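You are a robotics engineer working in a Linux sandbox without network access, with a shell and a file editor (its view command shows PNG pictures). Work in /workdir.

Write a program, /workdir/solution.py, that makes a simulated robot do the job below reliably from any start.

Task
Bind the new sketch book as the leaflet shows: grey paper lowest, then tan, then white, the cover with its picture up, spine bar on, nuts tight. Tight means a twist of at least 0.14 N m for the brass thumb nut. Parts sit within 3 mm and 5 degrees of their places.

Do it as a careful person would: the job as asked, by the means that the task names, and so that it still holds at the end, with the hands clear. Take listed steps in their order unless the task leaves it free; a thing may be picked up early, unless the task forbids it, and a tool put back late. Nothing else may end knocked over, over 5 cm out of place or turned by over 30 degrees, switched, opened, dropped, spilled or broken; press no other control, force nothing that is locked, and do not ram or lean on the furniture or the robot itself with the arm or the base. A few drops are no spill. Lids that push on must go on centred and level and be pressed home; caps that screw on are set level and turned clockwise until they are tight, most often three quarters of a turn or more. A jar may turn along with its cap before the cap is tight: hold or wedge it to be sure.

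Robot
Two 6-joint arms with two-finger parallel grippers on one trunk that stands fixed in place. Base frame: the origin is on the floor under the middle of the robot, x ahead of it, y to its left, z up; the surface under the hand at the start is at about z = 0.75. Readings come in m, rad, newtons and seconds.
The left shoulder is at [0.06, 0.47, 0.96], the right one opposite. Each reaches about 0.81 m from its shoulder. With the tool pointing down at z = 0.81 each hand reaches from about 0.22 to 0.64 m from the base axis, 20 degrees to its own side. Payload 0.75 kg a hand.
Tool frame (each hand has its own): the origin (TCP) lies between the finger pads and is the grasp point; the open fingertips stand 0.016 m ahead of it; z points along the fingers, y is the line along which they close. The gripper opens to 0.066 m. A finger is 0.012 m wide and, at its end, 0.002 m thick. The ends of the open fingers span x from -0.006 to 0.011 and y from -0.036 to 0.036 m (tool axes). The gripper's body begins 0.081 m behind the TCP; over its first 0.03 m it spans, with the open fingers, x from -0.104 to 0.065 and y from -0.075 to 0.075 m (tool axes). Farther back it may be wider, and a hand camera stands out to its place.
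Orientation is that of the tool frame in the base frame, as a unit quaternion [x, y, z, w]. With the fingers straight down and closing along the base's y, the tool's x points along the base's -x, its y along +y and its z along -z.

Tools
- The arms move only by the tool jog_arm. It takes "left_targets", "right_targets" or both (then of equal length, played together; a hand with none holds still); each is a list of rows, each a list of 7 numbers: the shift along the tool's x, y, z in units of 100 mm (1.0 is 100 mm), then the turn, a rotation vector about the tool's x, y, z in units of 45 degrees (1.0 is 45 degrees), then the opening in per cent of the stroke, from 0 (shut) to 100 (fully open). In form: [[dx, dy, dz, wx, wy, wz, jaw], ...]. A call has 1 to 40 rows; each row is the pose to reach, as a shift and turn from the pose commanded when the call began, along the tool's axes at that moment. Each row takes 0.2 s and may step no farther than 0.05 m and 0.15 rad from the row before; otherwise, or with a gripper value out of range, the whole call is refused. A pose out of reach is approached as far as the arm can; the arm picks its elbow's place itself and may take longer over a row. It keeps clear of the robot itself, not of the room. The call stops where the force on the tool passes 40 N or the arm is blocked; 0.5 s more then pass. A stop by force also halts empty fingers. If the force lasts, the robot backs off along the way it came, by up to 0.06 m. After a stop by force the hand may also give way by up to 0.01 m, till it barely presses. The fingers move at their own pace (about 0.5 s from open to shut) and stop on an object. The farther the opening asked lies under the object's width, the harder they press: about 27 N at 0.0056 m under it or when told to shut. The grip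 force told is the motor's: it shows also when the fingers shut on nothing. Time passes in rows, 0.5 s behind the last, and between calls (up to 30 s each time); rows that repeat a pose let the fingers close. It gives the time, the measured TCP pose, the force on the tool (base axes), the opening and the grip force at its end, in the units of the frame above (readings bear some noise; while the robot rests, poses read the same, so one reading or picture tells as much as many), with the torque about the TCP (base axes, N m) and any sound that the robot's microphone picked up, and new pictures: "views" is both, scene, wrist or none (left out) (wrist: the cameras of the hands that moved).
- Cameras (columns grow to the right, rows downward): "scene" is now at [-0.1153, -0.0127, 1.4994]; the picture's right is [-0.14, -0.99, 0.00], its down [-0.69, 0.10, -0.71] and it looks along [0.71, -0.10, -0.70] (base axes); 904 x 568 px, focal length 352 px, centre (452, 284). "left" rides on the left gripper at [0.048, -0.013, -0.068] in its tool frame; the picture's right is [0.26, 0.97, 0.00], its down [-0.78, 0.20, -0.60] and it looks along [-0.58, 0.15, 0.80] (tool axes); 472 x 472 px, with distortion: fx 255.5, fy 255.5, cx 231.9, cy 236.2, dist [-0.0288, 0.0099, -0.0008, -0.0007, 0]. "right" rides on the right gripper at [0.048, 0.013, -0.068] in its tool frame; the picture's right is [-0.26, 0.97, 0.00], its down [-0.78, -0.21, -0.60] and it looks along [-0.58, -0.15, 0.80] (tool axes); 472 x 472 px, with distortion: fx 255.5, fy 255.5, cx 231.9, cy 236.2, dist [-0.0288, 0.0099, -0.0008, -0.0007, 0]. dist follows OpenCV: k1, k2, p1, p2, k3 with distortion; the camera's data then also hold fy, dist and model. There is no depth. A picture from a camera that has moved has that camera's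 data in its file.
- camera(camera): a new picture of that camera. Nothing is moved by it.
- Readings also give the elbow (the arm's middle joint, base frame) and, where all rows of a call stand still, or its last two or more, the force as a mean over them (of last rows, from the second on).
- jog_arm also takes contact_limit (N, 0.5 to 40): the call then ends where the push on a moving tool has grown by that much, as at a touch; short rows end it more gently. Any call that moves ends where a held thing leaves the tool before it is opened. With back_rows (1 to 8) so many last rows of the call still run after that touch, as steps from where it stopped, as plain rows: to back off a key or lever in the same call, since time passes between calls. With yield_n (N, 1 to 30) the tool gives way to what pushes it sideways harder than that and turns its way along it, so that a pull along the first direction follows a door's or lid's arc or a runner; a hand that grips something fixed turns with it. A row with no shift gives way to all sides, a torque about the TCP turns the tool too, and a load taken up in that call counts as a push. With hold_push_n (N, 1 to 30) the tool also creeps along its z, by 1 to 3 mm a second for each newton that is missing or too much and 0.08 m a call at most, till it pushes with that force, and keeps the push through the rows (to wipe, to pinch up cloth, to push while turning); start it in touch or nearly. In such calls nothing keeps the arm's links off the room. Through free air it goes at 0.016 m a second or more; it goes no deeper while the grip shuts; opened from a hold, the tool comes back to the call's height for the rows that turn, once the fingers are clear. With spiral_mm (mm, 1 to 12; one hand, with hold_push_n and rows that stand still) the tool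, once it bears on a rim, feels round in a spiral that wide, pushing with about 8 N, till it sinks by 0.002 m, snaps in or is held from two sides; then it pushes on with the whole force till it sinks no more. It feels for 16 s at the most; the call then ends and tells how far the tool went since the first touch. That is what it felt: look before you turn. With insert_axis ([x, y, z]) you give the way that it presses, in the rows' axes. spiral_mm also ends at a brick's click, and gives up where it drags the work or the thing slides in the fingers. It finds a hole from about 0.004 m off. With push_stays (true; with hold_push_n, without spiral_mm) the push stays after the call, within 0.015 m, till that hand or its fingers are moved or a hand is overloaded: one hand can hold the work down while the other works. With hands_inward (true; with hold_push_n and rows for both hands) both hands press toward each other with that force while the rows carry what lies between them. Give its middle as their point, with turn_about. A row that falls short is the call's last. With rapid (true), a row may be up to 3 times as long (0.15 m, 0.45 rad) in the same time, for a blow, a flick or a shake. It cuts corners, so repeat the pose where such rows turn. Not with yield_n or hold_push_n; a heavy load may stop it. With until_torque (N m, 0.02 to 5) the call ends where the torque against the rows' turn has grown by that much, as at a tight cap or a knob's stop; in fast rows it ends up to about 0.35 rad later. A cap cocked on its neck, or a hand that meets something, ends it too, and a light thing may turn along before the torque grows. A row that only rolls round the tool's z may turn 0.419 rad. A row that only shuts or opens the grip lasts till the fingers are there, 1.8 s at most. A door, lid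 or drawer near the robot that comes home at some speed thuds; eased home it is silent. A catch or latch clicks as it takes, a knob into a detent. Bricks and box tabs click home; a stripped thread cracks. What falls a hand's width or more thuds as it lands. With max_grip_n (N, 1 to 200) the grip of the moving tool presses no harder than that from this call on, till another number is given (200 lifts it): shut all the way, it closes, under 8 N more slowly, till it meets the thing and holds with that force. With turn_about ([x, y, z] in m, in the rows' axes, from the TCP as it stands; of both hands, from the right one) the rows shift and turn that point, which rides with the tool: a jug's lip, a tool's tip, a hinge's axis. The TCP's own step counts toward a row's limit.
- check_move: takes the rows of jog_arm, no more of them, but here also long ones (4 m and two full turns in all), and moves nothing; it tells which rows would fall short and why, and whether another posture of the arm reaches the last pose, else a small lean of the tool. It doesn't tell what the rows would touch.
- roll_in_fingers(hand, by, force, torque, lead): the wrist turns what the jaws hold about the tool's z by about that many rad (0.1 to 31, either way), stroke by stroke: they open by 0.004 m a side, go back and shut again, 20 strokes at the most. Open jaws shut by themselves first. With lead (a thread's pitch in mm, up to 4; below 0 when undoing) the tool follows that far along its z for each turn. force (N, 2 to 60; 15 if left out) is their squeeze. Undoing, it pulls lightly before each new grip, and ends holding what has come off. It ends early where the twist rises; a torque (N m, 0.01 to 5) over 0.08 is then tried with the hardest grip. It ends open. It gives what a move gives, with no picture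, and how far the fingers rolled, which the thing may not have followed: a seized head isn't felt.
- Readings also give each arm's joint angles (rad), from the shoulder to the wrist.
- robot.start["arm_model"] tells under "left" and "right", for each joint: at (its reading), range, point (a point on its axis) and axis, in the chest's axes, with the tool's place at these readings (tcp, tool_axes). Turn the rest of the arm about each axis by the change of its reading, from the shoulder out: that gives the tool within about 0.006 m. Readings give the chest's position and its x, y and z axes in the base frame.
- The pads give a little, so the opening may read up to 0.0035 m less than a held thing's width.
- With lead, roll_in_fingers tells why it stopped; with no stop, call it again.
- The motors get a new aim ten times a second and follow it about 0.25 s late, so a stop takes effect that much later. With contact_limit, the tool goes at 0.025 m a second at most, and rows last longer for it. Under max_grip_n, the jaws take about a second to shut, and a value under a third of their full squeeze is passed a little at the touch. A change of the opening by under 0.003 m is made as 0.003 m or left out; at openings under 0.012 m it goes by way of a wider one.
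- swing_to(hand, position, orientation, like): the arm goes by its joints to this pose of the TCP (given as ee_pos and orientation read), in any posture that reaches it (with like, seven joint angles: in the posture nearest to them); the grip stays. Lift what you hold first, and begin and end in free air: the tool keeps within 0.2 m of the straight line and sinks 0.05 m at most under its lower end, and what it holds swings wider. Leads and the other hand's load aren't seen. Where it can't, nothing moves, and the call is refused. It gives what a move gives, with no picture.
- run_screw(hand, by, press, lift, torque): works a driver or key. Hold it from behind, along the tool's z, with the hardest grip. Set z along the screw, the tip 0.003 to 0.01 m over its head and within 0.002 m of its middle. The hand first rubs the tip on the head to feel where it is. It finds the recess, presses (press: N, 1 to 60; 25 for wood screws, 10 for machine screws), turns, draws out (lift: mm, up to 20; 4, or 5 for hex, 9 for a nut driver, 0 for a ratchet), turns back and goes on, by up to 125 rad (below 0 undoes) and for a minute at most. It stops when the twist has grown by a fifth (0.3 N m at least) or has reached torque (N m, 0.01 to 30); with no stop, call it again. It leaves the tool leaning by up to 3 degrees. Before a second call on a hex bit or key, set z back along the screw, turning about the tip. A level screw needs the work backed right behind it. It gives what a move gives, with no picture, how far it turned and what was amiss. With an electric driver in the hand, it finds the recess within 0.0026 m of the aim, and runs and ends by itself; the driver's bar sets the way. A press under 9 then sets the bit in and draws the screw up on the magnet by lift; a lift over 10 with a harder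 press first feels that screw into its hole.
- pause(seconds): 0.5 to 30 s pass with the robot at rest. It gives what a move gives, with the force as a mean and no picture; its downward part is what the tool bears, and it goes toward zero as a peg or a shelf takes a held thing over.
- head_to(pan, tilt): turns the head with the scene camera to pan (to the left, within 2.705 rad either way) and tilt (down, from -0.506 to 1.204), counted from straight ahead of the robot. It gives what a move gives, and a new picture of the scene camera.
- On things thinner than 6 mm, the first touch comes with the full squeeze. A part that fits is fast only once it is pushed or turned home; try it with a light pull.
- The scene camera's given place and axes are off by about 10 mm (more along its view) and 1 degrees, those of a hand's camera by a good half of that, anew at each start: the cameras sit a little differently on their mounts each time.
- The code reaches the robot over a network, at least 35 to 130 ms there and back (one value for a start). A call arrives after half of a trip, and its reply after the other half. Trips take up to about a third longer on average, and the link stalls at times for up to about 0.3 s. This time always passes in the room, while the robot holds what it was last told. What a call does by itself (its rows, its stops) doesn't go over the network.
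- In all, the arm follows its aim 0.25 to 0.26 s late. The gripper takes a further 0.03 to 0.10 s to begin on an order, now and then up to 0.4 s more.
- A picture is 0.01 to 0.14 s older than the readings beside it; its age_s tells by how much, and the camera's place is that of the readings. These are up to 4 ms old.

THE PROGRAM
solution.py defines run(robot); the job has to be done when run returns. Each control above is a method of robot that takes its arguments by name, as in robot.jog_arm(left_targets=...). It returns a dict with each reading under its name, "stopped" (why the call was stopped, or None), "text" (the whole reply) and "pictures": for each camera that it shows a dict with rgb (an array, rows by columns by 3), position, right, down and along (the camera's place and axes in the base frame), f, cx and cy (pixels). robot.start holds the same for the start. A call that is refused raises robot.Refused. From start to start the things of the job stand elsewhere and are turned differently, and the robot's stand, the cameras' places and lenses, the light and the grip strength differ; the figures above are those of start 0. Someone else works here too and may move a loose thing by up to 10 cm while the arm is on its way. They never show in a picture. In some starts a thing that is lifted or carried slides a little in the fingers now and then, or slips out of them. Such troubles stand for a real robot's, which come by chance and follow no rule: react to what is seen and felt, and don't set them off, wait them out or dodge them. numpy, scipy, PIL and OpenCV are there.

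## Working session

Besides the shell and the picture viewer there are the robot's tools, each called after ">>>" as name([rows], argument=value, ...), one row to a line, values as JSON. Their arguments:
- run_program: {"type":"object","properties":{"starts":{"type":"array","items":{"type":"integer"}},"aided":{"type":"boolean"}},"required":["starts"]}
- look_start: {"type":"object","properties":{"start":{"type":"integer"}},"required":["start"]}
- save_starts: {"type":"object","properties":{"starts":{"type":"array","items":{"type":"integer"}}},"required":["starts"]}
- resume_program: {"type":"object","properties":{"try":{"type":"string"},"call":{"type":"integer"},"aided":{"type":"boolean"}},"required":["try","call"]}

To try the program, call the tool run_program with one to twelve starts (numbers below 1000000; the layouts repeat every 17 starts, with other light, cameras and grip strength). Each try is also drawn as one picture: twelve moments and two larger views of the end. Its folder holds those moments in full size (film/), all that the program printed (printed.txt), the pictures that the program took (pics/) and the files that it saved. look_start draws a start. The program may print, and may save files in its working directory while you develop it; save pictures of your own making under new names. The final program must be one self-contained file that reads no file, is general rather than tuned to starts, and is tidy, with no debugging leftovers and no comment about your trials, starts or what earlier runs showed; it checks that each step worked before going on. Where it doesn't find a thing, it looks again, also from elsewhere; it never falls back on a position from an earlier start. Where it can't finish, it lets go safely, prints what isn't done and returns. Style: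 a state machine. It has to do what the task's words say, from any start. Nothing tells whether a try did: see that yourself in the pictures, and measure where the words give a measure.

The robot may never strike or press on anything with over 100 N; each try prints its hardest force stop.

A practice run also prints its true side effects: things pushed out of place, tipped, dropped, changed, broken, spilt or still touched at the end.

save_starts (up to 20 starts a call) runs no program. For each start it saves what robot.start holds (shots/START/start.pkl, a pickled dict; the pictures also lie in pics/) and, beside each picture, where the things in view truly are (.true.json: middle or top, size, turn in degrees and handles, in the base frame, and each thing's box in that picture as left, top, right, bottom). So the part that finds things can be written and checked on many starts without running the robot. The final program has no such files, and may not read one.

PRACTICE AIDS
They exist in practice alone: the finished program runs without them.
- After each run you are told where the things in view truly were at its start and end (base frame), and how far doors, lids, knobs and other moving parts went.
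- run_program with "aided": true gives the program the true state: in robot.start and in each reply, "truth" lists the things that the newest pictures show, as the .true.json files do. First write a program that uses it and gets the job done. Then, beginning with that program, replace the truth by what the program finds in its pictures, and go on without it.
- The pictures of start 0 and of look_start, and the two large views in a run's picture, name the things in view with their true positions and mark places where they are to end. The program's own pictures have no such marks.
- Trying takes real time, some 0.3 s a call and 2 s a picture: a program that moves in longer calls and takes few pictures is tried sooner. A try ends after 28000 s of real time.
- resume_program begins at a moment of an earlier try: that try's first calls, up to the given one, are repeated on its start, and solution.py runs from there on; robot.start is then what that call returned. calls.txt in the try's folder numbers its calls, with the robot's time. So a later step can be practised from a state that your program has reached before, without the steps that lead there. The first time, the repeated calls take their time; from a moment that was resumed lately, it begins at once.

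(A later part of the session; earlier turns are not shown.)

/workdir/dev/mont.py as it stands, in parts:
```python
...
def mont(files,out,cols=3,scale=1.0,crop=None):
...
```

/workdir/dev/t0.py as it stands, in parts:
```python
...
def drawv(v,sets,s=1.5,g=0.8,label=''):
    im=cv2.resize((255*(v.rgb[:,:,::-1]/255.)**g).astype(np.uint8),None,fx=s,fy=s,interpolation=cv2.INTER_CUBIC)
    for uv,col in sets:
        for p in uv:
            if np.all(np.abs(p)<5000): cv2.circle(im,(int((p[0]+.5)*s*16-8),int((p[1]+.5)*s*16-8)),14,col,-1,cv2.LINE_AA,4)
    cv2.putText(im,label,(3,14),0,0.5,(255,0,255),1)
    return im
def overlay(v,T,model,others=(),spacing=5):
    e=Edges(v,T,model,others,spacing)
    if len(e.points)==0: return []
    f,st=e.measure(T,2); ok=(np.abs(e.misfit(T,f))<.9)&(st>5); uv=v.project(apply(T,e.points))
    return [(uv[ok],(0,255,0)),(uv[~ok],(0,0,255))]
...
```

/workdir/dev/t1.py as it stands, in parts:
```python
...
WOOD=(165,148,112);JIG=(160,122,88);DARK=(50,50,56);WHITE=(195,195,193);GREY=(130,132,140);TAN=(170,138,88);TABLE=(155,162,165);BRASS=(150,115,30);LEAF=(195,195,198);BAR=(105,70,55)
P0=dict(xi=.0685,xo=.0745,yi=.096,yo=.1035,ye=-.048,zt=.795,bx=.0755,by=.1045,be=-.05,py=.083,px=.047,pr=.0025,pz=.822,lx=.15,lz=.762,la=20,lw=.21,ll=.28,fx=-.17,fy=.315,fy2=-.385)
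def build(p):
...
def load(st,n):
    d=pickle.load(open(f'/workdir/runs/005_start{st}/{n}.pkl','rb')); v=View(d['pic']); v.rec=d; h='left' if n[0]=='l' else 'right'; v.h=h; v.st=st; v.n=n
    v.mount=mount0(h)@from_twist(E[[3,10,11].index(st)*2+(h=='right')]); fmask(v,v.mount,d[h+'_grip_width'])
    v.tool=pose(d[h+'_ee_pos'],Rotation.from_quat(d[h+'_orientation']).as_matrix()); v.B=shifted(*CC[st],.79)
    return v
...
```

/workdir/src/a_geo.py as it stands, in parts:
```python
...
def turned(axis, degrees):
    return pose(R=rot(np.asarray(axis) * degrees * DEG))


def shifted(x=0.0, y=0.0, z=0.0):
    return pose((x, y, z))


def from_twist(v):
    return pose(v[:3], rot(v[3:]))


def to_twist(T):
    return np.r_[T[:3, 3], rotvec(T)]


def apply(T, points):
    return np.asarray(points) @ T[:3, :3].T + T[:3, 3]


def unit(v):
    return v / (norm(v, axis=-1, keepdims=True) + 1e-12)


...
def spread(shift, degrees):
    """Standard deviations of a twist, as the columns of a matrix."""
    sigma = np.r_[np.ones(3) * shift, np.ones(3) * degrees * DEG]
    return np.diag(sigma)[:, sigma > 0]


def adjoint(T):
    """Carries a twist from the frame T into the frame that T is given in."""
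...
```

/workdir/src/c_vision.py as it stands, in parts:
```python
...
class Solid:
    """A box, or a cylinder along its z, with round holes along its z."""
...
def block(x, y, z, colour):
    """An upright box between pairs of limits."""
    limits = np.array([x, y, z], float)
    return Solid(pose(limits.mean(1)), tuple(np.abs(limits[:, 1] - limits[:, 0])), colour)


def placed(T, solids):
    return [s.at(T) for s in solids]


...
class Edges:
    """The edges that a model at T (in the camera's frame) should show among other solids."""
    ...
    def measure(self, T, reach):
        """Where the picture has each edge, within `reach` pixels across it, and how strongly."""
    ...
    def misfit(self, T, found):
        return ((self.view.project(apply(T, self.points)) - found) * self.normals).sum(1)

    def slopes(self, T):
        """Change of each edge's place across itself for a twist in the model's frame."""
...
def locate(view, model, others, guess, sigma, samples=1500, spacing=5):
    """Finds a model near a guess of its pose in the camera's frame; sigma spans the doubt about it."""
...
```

View /workdir/v/s10.png

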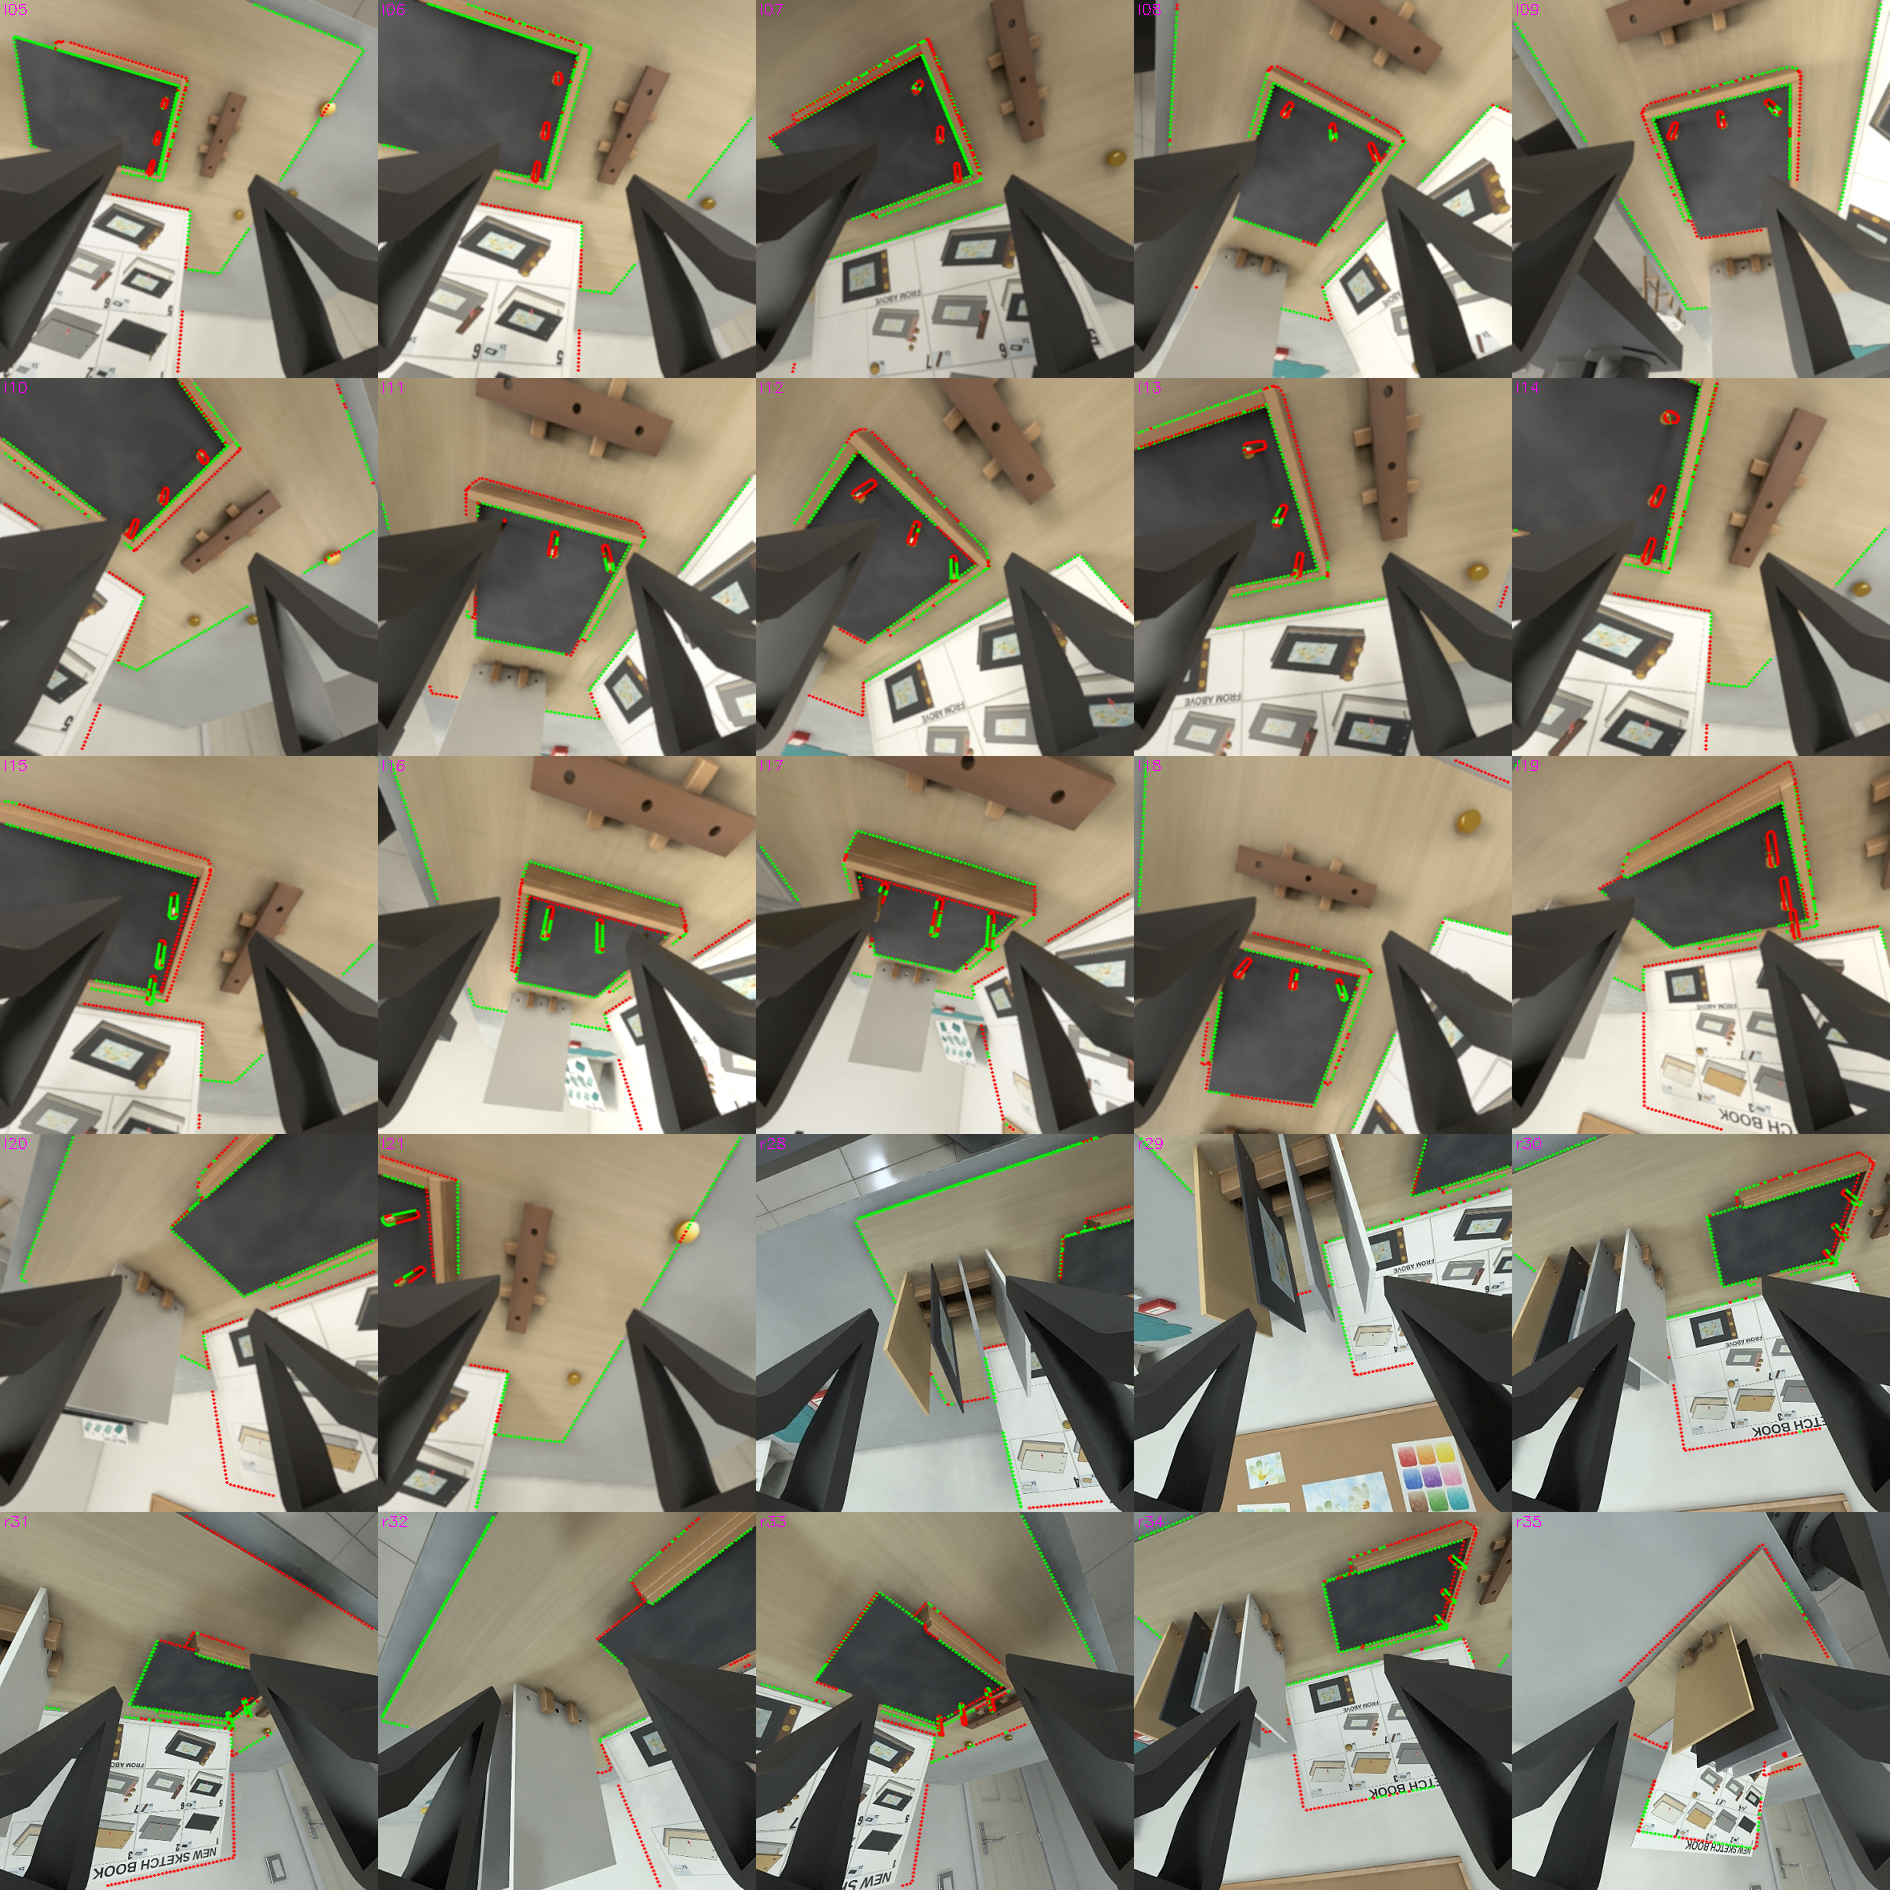

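```bash
cd /workdir; cat > dev/t2.py <<'E'
__name__='x'
exec(open('/workdir/dev/t1.py').read())
res=pickle.load(open('/workdir/dev/res1.pkl','rb'))
views=[(load(*k),T) for k,T in res.items() if k[1] not in('r35','r36','r37')]
P=dict(P0); P.update(cx=0,cy=0,ky=0.,ll=.282)
def build2(p):
    m,o=build(p)
    m[0]=m[0].at(shifted(0,p['ky'],0)); return m,o
keys=[k for k in P if k not in('ll','fx','fy','fy2','lz','pz')]
prior={k:.003 for k in keys}; prior.update(la=3,cx=.5,cy=.5)
Ts=[T for v,T in views]; c0=[v.centre.copy() for v,T in views]
for it,reach in enumerate((5,4,3,3,2,2,2,2)):
    m,oth=build2(P); mods=[build2({**P,k:P[k]+1e-6})[0] for k in keys]
    H=np.diag([1/prior[k]**2 for k in keys]); b=np.zeros(len(keys)); back=[]; allr=[]
    for i,(v,_) in enumerate(views):
        v.centre=c0[i]+[P['cx'],P['cy']]; T=Ts[i]; e=Edges(v,T,m,placed(T,oth),5); f,s=e.measure(T,reach); r=e.misfit(T,f)
        w=np.clip((s-2)/8,0,1)/(1+(r/(.35*reach))**2)**2; Jp=e.slopes(T); Jk=np.zeros((len(r),len(keys)))
        loc=np.zeros((len(r),3))
        for k in range(len(m)): q=e.owner==k; loc[q]=apply(inv(m[k].place),e.points[q])/np.array(m[k].size)
        pts=e.points.copy()
        for j,mm in enumerate(mods):
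            if keys[j] in('cx','cy'): Jk[:,j]=e.normals[:,int(keys[j]=='cy')]; continue
            for k in range(len(m)): q=e.owner==k; e.points[q]=apply(mm[k].place,loc[q]*np.array(mm[k].size))
            Jk[:,j]=(e.misfit(T,f)-r)/1e-6
        A=Jp.T@(Jp*w[:,None])+np.diag([1e4]*3+[1e3]*3); Bm=Jp.T@(Jk*w[:,None]); g=Jp.T@(w*r); Ai=inv(A)
        H+=Jk.T@(Jk*w[:,None])-Bm.T@Ai@Bm; b+=-(Jk.T@(w*r)-Bm.T@Ai@g); back.append((Ai,Bm,g)); allr.append(r[s>5])
    d=np.linalg.solve(H,b)
    for k,x in zip(keys,d): P[k]+=x
    for i,(Ai,Bm,g) in enumerate(back): Ts[i]=Ts[i]@from_twist(-Ai@(g+Bm@d))
    print(np.median(np.abs(np.concatenate(allr))).round(3),{k:round(float(P[k]),4) for k in keys})
m,oth=build2(P); ims=[]
for (v,_),T in zip(views,Ts):
    if v.st==11 and v.n in('l05','l08','l11','l13','l15','l17','r30','r31','l19'): ims.append(drawv(v,overlay(v,T,m,placed(T,oth)),1.3,label=v.n))
mont(ims,'/workdir/v/a.png',3)
pickle.dump((P,{(v.st,v.n):T for (v,_),T in zip(views,Ts)}),open('/workdir/dev/res2.pkl','wb'))
E
python3 dev/t2.py
```

```text
0.446 {'xi': 0.0684, 'xo': 0.075, 'yi': 0.0959, 'yo': 0.1036, 'ye': -0.0477, 'zt': 0.7944, 'bx': 0.0757, 'by': 0.1041, 'be': -0.0494, 'py': 0.0822, 'px': 0.0469, 'pr': 0.0023, 'lx': 0.1517, 'la': 20.6314, 'lw': 0.2099, 'cx': -0.3966, 'cy': 0.162, 'ky': 0.0004}
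0.39 {'xi': 0.0684, 'xo': 0.0753, 'yi': 0.0957, 'yo': 0.1037, 'ye': -0.0476, 'zt': 0.7941, 'bx': 0.0757, 'by': 0.1039, 'be': -0.0491, 'py': 0.0817, 'px': 0.0469, 'pr': 0.0022, 'lx': 0.1527, 'la': 21.2497, 'lw': 0.2101, 'cx': -0.4548, 'cy': 0.0315, 'ky': 0.0006}
0.341 {'xi': 0.0683, 'xo': 0.0755, 'yi': 0.0956, 'yo': 0.1037, 'ye': -0.0476, 'zt': 0.794, 'bx': 0.0758, 'by': 0.1036, 'be': -0.049, 'py': 0.0813, 'px': 0.0469, 'pr': 0.0023, 'lx': 0.1534, 'la': 21.5158, 'lw': 0.2101, 'cx': -0.4103, 'cy': -0.1422, 'ky': 0.0006}
0.304 {'xi': 0.0683, 'xo': 0.0756, 'yi': 0.0955, 'yo': 0.1037, 'ye': -0.0476, 'zt': 0.7939, 'bx': 0.0758, 'by': 0.1032, 'be': -0.049, 'py': 0.0811, 'px': 0.0469, 'pr': 0.0023, 'lx': 0.1538, 'la': 21.7914, 'lw': 0.2102, 'cx': -0.3253, 'cy': -0.2288, 'ky': 0.0006}
0.266 {'xi': 0.0682, 'xo': 0.0757, 'yi': 0.0956, 'yo': 0.1038, 'ye': -0.0477, 'zt': 0.7938, 'bx': 0.0759, 'by': 0.1032, 'be': -0.0491, 'py': 0.0811, 'px': 0.0469, 'pr': 0.0023, 'lx': 0.154, 'la': 21.8758, 'lw': 0.2102, 'cx': -0.3103, 'cy': -0.2898, 'ky': 0.0004}
0.248 {'xi': 0.0682, 'xo': 0.0758, 'yi': 0.0955, 'yo': 0.1038, 'ye': -0.0478, 'zt': 0.7937, 'bx': 0.0759, 'by': 0.1031, 'be': -0.0491, 'py': 0.081, 'px': 0.0469, 'pr': 0.0023, 'lx': 0.1541, 'la': 22.0487, 'lw': 0.2102, 'cx': -0.2779, 'cy': -0.2689, 'ky': 0.0005}
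0.242 {'xi': 0.0681, 'xo': 0.0759, 'yi': 0.0954, 'yo': 0.1037, 'ye': -0.0478, 'zt': 0.7937, 'bx': 0.0758, 'by': 0.103, 'be': -0.0491, 'py': 0.0809, 'px': 0.0469, 'pr': 0.0023, 'lx': 0.1542, 'la': 22.2333, 'lw': 0.2102, 'cx': -0.2697, 'cy': -0.256, 'ky': 0.0004}
0.236 {'xi': 0.0681, 'xo': 0.076, 'yi': 0.0954, 'yo': 0.1037, 'ye': -0.0478, 'zt': 0.7936, 'bx': 0.0758, 'by': 0.103, 'be': -0.0491, 'py': 0.0808, 'px': 0.0469, 'pr': 0.0024, 'lx': 0.1543, 'la': 22.3159, 'lw': 0.2102, 'cx': -0.2402, 'cy': -0.2362, 'ky': 0.0004}
```

View /workdir/v/a.png

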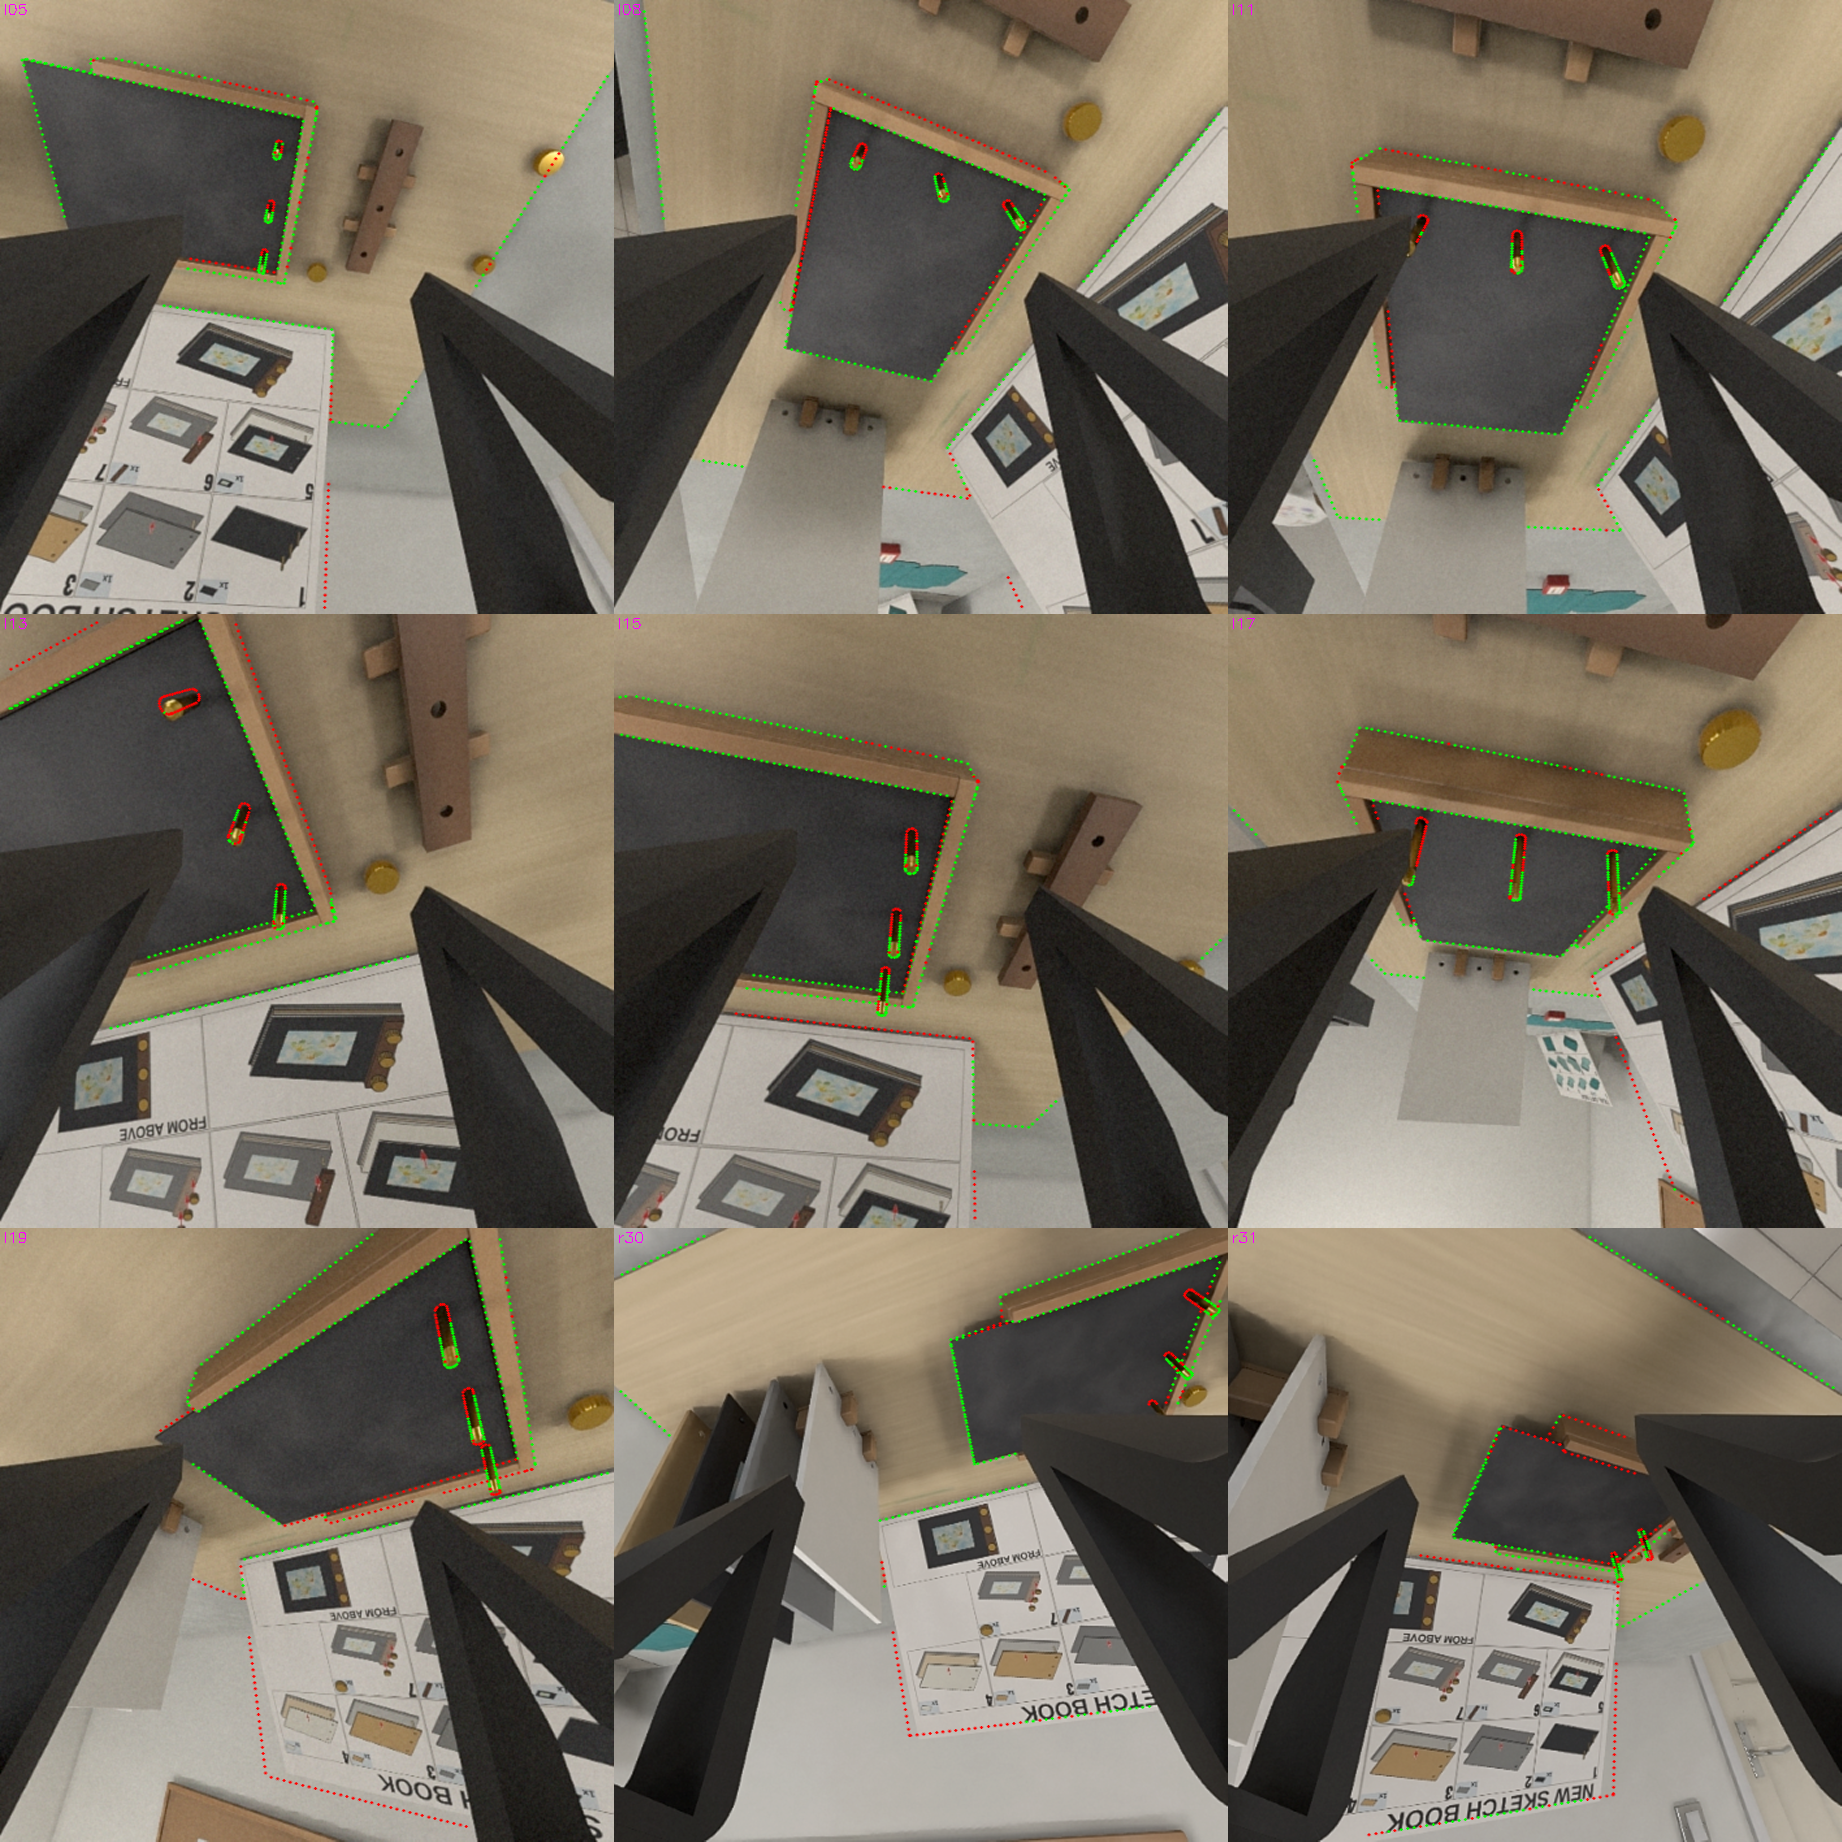

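```bash
cd /workdir; cat > dev/t2.py <<'E'
__name__='x'
exec(open('/workdir/dev/t1.py').read())
P=dict(xi=.0685,xo=.0763,yi=.096,yo=.104,ye=-.048,zt=.794,bx=.076,by=.1035,be=-.049,py=.081,px=.047,pr=.0024,pz=.822,pt=.815,lx=.154,lz=.762,la=22.3,lw=.21,ll=.286,fx=-.17,fy=.315,fy2=-.385,
  cx=-.3,cy=-.3,ky=0.,kx=0.,dx=.0235,dw=.005,dl=.024,dy=.175,dc=-.01,bw=.012,bl=.0675,hr=.0032,hx=.047,rx=.0235,rw=.006,ry=-.19,rz=.79,rc=-.01,wy=-.205,wl=0.)
o=.79
def B(x,y,z,c): return block(x,y,(z[0]-o,z[1]-o),c)
def build(p,st=None):
    m=[B((-.0675+p['kx'],.0675+p['kx']),(-.095+p['ky'],.095+p['ky']),(.786,.789),DARK),
       B((-p['bx'],p['bx']),(p['be'],p['by']),(.762,.786),JIG),
       B((-p['xo'],-p['xi']),(p['ye'],p['yo']),(.786,p['zt']),JIG),B((p['xi'],p['xo']),(p['ye'],p['yo']),(.786,p['zt']),JIG),B((-p['xo'],p['xo']),(p['yi'],p['yo']),(.786,p['zt']),JIG),
       B((p['fx'],.35),(p['fy2'],p['fy']),(.75,.762),WOOD)]
    oth=[B((-.2,.6),(-1.2,.6),(.72,.75),TABLE)]
    oth+=[B((-p['xi']+1e-4,-p['xi']+2e-4),(p['ye'],p['yi']),(.786,p['zt']-1e-4),DARK),B((p['xi']-2e-4,p['xi']-1e-4),(p['ye'],p['yi']),(.786,p['zt']-1e-4),DARK),B((-p['xi'],p['xi']),(p['yi']-2e-4,p['yi']-1e-4),(.786,p['zt']-1e-4),DARK),B((-p['xi'],p['xi']),(p['ye'],p['yi']),(.786,.7862),DARK)]
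    for k in(-1,0,1):
        m.append(Solid(shifted(k*p['px']+p['kx'],p['py']+p['ky'],(p['pz']+.81)/2-o),(2*p['pr'],2*p['pr'],p['pz']-.81),BRASS,True))
        oth.append(Solid(shifted(k*p['px'],p['py'],.7995-o),(2*p['pr'],2*p['pr'],.021),BRASS,True))
    m.append(Solid(shifted(p['lx'],-.035,p['lz']-o)@turned(Y,p['la'])@shifted(.001,0,p['ll']/2),(.002,2*p['lw'],p['ll']),LEAF))
    for k in(-1,1):
        m.append(B((p['dc']+k*p['dx']-p['dw'],p['dc']+k*p['dx']+p['dw']),(p['dy']-p['dl'],p['dy']+p['dl']),(.762,.772),JIG))
        m.append(B((p['rc']+k*p['rx']-p['rw'],p['rc']+k*p['rx']+p['rw']),(-.545-p['ry'],p['ry']),(.762,p['rz']),(120,90,65)))
    bar=B((-.01-p['bl'],-.01+p['bl']),(.175-p['bw'],.175+p['bw']),(.772,.78),BAR); bar.holes=[(k*p['hx'],0,p['hr']) for k in(-1,0,1)]; m.append(bar)
    for y,c,t,w,h in((-.205,WHITE,.005,.131,.186),(-.25,GREY,.005,.131,.186),(-.293,DARK,.003,.135,.19),(-.34,TAN,.005,.131,.186)):
        oth.append(B((-.01-w/2,-.01+w/2),(y-t/2,y+t/2),(.767,.767+h),c))
    return m,oth
if 1:
    res=pickle.load(open('/workdir/dev/res2.pkl','rb'))[1]
    views=[(load(*k),T) for k,T in res.items()]
    keys=[k for k in P if k not in('ll','fx','fy','fy2','lz','pz','pt','wy','wl')]
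    prior={k:.003 for k in keys}; prior.update(la=3,cx=.5,cy=.5)
    Ts=[T for v,T in views]; c0=[v.centre.copy() for v,T in views]
    for it,reach in enumerate((5,4,3,3,-2,2,2,2,2,2)):
        m,oth=build(P); mods=[build({**P,k:P[k]+1e-6})[0] for k in keys]
        H=np.diag([1/prior[k]**2 for k in keys]); b=np.zeros(len(keys)); back=[]; allr=[]
        for i,(v,_) in enumerate(views):
            v.centre=c0[i]+[P['cx'],P['cy']]
            if it==0 or reach<0:
                G=inv(v.tool@v.mount)@v.B; sig=adjoint(inv(v.B)@v.tool@shifted(0,0,-.2))@spread(.008,2.8)
                Ts[i]=locate(v,m,placed(G,oth),G,sig,6000).place
            T=Ts[i]; e=Edges(v,T,m,placed(T,oth),5); f,s=e.measure(T,abs(reach)); r=e.misfit(T,f)
            w=np.clip((s-2)/8,0,1)/(1+(r/(.35*reach))**2)**2; Jp=e.slopes(T); Jk=np.zeros((len(r),len(keys)))
            loc=np.zeros((len(r),3))
            for k in range(len(m)): q=e.owner==k; loc[q]=apply(inv(m[k].place),e.points[q])/np.array(m[k].size)
            pts=e.points.copy()
            for j,mm in enumerate(mods):
                if keys[j] in('cx','cy'): Jk[:,j]=e.normals[:,int(keys[j]=='cy')]; continue
                for k in range(len(m)): q=e.owner==k; e.points[q]=apply(mm[k].place,loc[q]*np.array(mm[k].size))
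                q=e.rims
                if q.any():
                    l=pts[q]-m[-1].place[:3,3]; kk=np.rint(l[:,0]/.047); u=unit(np.c_[l[:,0]-kk*P['hx'],l[:,1],0*kk]); e.points[q]=pts[q]+1e-6*(u*(keys[j]=='hr')+np.outer(kk,X)*(keys[j]=='hx'))
                Jk[:,j]=(e.misfit(T,f)-r)/1e-6
            A=Jp.T@(Jp*w[:,None])+np.diag([1e4]*3+[1e3]*3); Bm=Jp.T@(Jk*w[:,None]); g=Jp.T@(w*r); Ai=inv(A)
            H+=Jk.T@(Jk*w[:,None])-Bm.T@Ai@Bm; b+=-(Jk.T@(w*r)-Bm.T@Ai@g); back.append((Ai,Bm,g)); allr.append(r[s>5])
        d=np.linalg.solve(H,b)
        for k,x in zip(keys,d): P[k]+=x
        for i,(Ai,Bm,g) in enumerate(back): Ts[i]=Ts[i]@from_twist(-Ai@(g+Bm@d))
        if it in(3,9): print(np.median(np.abs(np.concatenate(allr))).round(3),{k:round(float(P[k]),4) for k in keys})
    m,oth=build(P); ims=[]
    for (v,_),T,r in zip(views,Ts,allr):
        d=to_twist(inv(v.tool)@v.B@inv(T)@inv(v.mount)); print(v.st,v.n,np.median(np.abs(r)).round(2),(d[:3]*1000).round(1),(d[3:]/DEG).round(1))
        if v.st==11 and v.n in('l08','l13','l17','r30','r31','l19'): ims.append(drawv(v,overlay(v,T,m,placed(T,oth)),1.3,label=v.n))
    mont(ims,'/workdir/v/a.png',3)
    pickle.dump((P,{(v.st,v.n):T for (v,_),T in zip(views,Ts)}),open('/workdir/dev/res3.pkl','wb'))
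E
time python3 dev/t2.py
```

```text
0.242 {'xi': 0.0685, 'xo': 0.0763, 'yi': 0.0955, 'yo': 0.1038, 'ye': -0.0483, 'zt': 0.7933, 'bx': 0.0762, 'by': 0.1033, 'be': -0.0495, 'py': 0.0809, 'px': 0.0469, 'pr': 0.0024, 'lx': 0.1553, 'la': 23.4024, 'lw': 0.2106, 'cx': -0.275, 'cy': -0.0609, 'ky': -0.0, 'kx': -0.0002, 'dx': 0.024, 'dw': 0.0049, 'dl': 0.0249, 'dy': 0.175, 'dc': -0.01, 'bw': 0.0121, 'bl': 0.0677, 'hr': 0.0031, 'hx': 0.0472, 'rx': 0.0235, 'rw': 0.0066, 'ry': -0.1915, 'rz': 0.7922, 'rc': -0.0096}
0.21 {'xi': 0.0685, 'xo': 0.0764, 'yi': 0.0954, 'yo': 0.1037, 'ye': -0.0481, 'zt': 0.7933, 'bx': 0.0762, 'by': 0.1032, 'be': -0.0494, 'py': 0.0806, 'px': 0.047, 'pr': 0.0024, 'lx': 0.1552, 'la': 24.2888, 'lw': 0.2106, 'cx': -0.2039, 'cy': -0.2083, 'ky': 0.0003, 'kx': -0.0002, 'dx': 0.024, 'dw': 0.0049, 'dl': 0.0249, 'dy': 0.175, 'dc': -0.0099, 'bw': 0.0121, 'bl': 0.0677, 'hr': 0.0031, 'hx': 0.0472, 'rx': 0.0235, 'rw': 0.0067, 'ry': -0.1915, 'rz': 0.7939, 'rc': -0.0097}
3 l05 0.19 [-2.4 -0.1  1. ] [-1.  -0.5  0.1]
3 l06 0.19 [-2.6  0.3  0.5] [-0.9 -0.3  0.2]
3 l07 0.19 [-2.1  1.3  0.2] [-0.8  0.3  0.2]
3 l08 0.2 [-0.9  1.1  0.6] [-0.3  0.6  0.2]
3 l09 0.22 [-0.8  0.7 -0.5] [0.2 0.7 0.2]
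3 l10 0.19 [-2.5 -0.1  0.6] [-0.6 -0.9  0.2]
3 l11 0.24 [-0.8  0.7  0.3] [-0.   0.7  0.2]
3 l12 0.22 [-1.4  1.4 -0.1] [-0.2  0.5  0.2]
3 l13 0.17 [-2.5  1.4  0.5] [-0.6  0.5  0.2]
3 l14 0.19 [-2.2  0.2  0.6] [-1.  -0.3  0.3]
3 l15 0.22 [-2.2  0.7  0.5] [-0.7 -0.4  0.3]
3 l16 0.22 [-0.1 -0.5  0.9] [0.3 0.5 0.5]
3 l17 0.17 [-0.5 -0.8  1.1] [0.3 0.5 0.4]
3 l18 0.19 [-0.8  0.9 -0.7] [-0.4  0.8  0.1]
3 l19 0.44 [-2.   1.5 -0.3] [0.2 0.6 0.4]
3 l20 0.15 [-0.4  1.   1.1] [-0.5  0.3  0.6]
3 l21 0.14 [-1.9  1.2 -0. ] [-0.7 -0.2  0.4]
3 r28 0.11 [1.  3.8 0.1] [-2.  -0.2  4.7]
3 r29 0.12 [-0.7  3.7 -1.2] [-0.8  1.4  5.5]
3 r30 0.16 [ 2.5  4.5 -0.5] [-1.3  0.6  5. ]
3 r31 0.28 [-1.2  6.1 -0.7] [-0.8 -1.1  5.5]
3 r32 0.1 [2.2 2.  0.1] [-0.6  1.8  5. ]
3 r33 0.21 [-3.2  3.1 -0.5] [-0.5 -1.2  5.5]
3 r34 0.2 [ 2.7  4.6 -0.5] [-1.4  0.6  4.9]
10 l05 0.2 [-2.   2.8 -0.5] [-0.8  0.3 -0.7]
10 l06 0.27 [-3.   2.4 -0.2] [-0.8  0.5 -0.8]
10 l07 0.35 [ 0.3  2.2 -0.5] [-0.3  0.5 -0.7]
10 l08 0.29 [ 1.2  0.8 -1. ] [ 0.3  0.7 -0.7]
10 l09 0.28 [ 1.3 -1.4 -1.6] [ 0.7  0.2 -0.7]
10 l10 0.25 [-3.1  1.8 -1. ] [-0.8 -0.1 -0.6]
10 l11 0.22 [ 1.4  0.6 -0.7] [ 0.6  0.5 -0.7]
10 l12 0.27 [ 0.7  1.8 -0.4] [ 0.2  0.7 -0.7]
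10 l13 0.22 [-0.9  2.7 -0.6] [-0.2  0.7 -0.7]
10 l14 0.22 [-2.3  2.4 -0.5] [-0.7  0.5 -0.7]
10 l15 0.26 [-2.5  2.8 -0.7] [-0.7  0.4 -0.6]
10 l16 0.18 [ 0.9  0.1 -0.6] [ 0.9  0.3 -0.7]
10 l17 0.24 [ 0.  -0.1 -0.9] [ 1.  -0.  -0.6]
10 l18 0.2 [ 1.6  1.  -0.6] [ 0.7  0.6 -0.6]
10 l19 0.21 [0.6 3.2 0.6] [-0.3  0.7 -0.6]
10 l20 0.21 [ 0.8  3.3 -0.1] [ 0.   0.8 -0.8]
10 l21 0.15 [-1.5  3.  -0.8] [-0.5  0.5 -0.6]
10 r28 0.3 [-0.2  3.8  2.3] [-1.  -1.8  1.2]
10 r29 0.16 [ 0.3  5.2 -1.2] [-1.5  0.3  1. ]
10 r30 0.16 [3.3 7.  1.4] [-1.  -1.1  1.1]
10 r31 0.34 [-0.4  7.1  1.3] [ 0.2 -1.9  0.9]
10 r32 0.27 [3.2 2.7 2.5] [-1.1  0.5  1. ]
10 r33 0.29 [-3.4  2.4  2.9] [ 0.2 -1.8  1.3]
10 r34 0.21 [4.2 7.5 1. ] [-1.  -1.3  1.1]
11 l05 0.18 [-1.1 -4.5  0.9] [ 0.1 -1.9  3.5]
11 l06 0.21 [-1.1 -4.1  0.8] [ 0.1 -1.7  3.6]
11 l07 0.2 [-3.8 -3.   0.3] [-0.6 -1.6  3.6]
11 l08 0.15 [-5.  -1.1  0.3] [-1.4 -0.9  3.5]
11 l09 0.25 [-5.   0.9  0.2] [-1.6  0.3  3.6]
11 l10 0.18 [ 0.7 -2.9  0.4] [ 0.9 -1.5  3.5]
11 l11 0.2 [-4.6 -0.3  0.7] [-1.4 -0.6  3.7]
11 l12 0.21 [-4.2 -1.5  0.4] [-1.  -1.1  3.6]
11 l13 0.17 [-3.8 -2.7 -0. ] [-0.4 -1.3  3.7]
11 l14 0.23 [-1.4 -3.7  0.8] [ 0.1 -1.8  3.6]
11 l15 0.22 [-0.8 -3.6  0.7] [ 0.3 -1.9  3.7]
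11 l16 0.25 [-2.4 -0.4  1. ] [-1.4 -0.1  3.8]
11 l17 0.24 [-0.5 -1.   1.2] [-1.3  0.3  3.8]
11 l18 0.21 [-5.1 -0.7 -0.5] [-1.6 -0.6  3.4]
11 l19 0.33 [-4.  -4.  -0.5] [ 0.3 -1.3  3.9]
11 l20 0.31 [-4.3 -3.1  0.7] [-0.4 -1.5  3.8]
11 l21 0.15 [-1.1 -2.1 -0.1] [ 0.2 -1.9  3.7]
11 r28 0.12 [-2.  -3.2 -0.2] [0.  1.  1.3]
11 r29 0.11 [-8.2 -4.1  3.2] [0.8 1.5 2. ]
11 r30 0.16 [-4.3 -2.9 -0.1] [0.7 1.1 1.5]
11 r31 0.3 [ 0.  -1.7 -0.3] [0.3 0.5 1.7]
11 r32 0.13 [-5.5 -1.6  0.2] [1.2 1.  1.4]
11 r33 0.16 [-0.1 -2.  -0.5] [-0.6  0.5  1.8]
11 r34 0.17 [-4.7 -2.9  0.4] [0.6 1.1 1.6]
real	2m37.648s
user	2m18.245s
sys	0m6.030s
```

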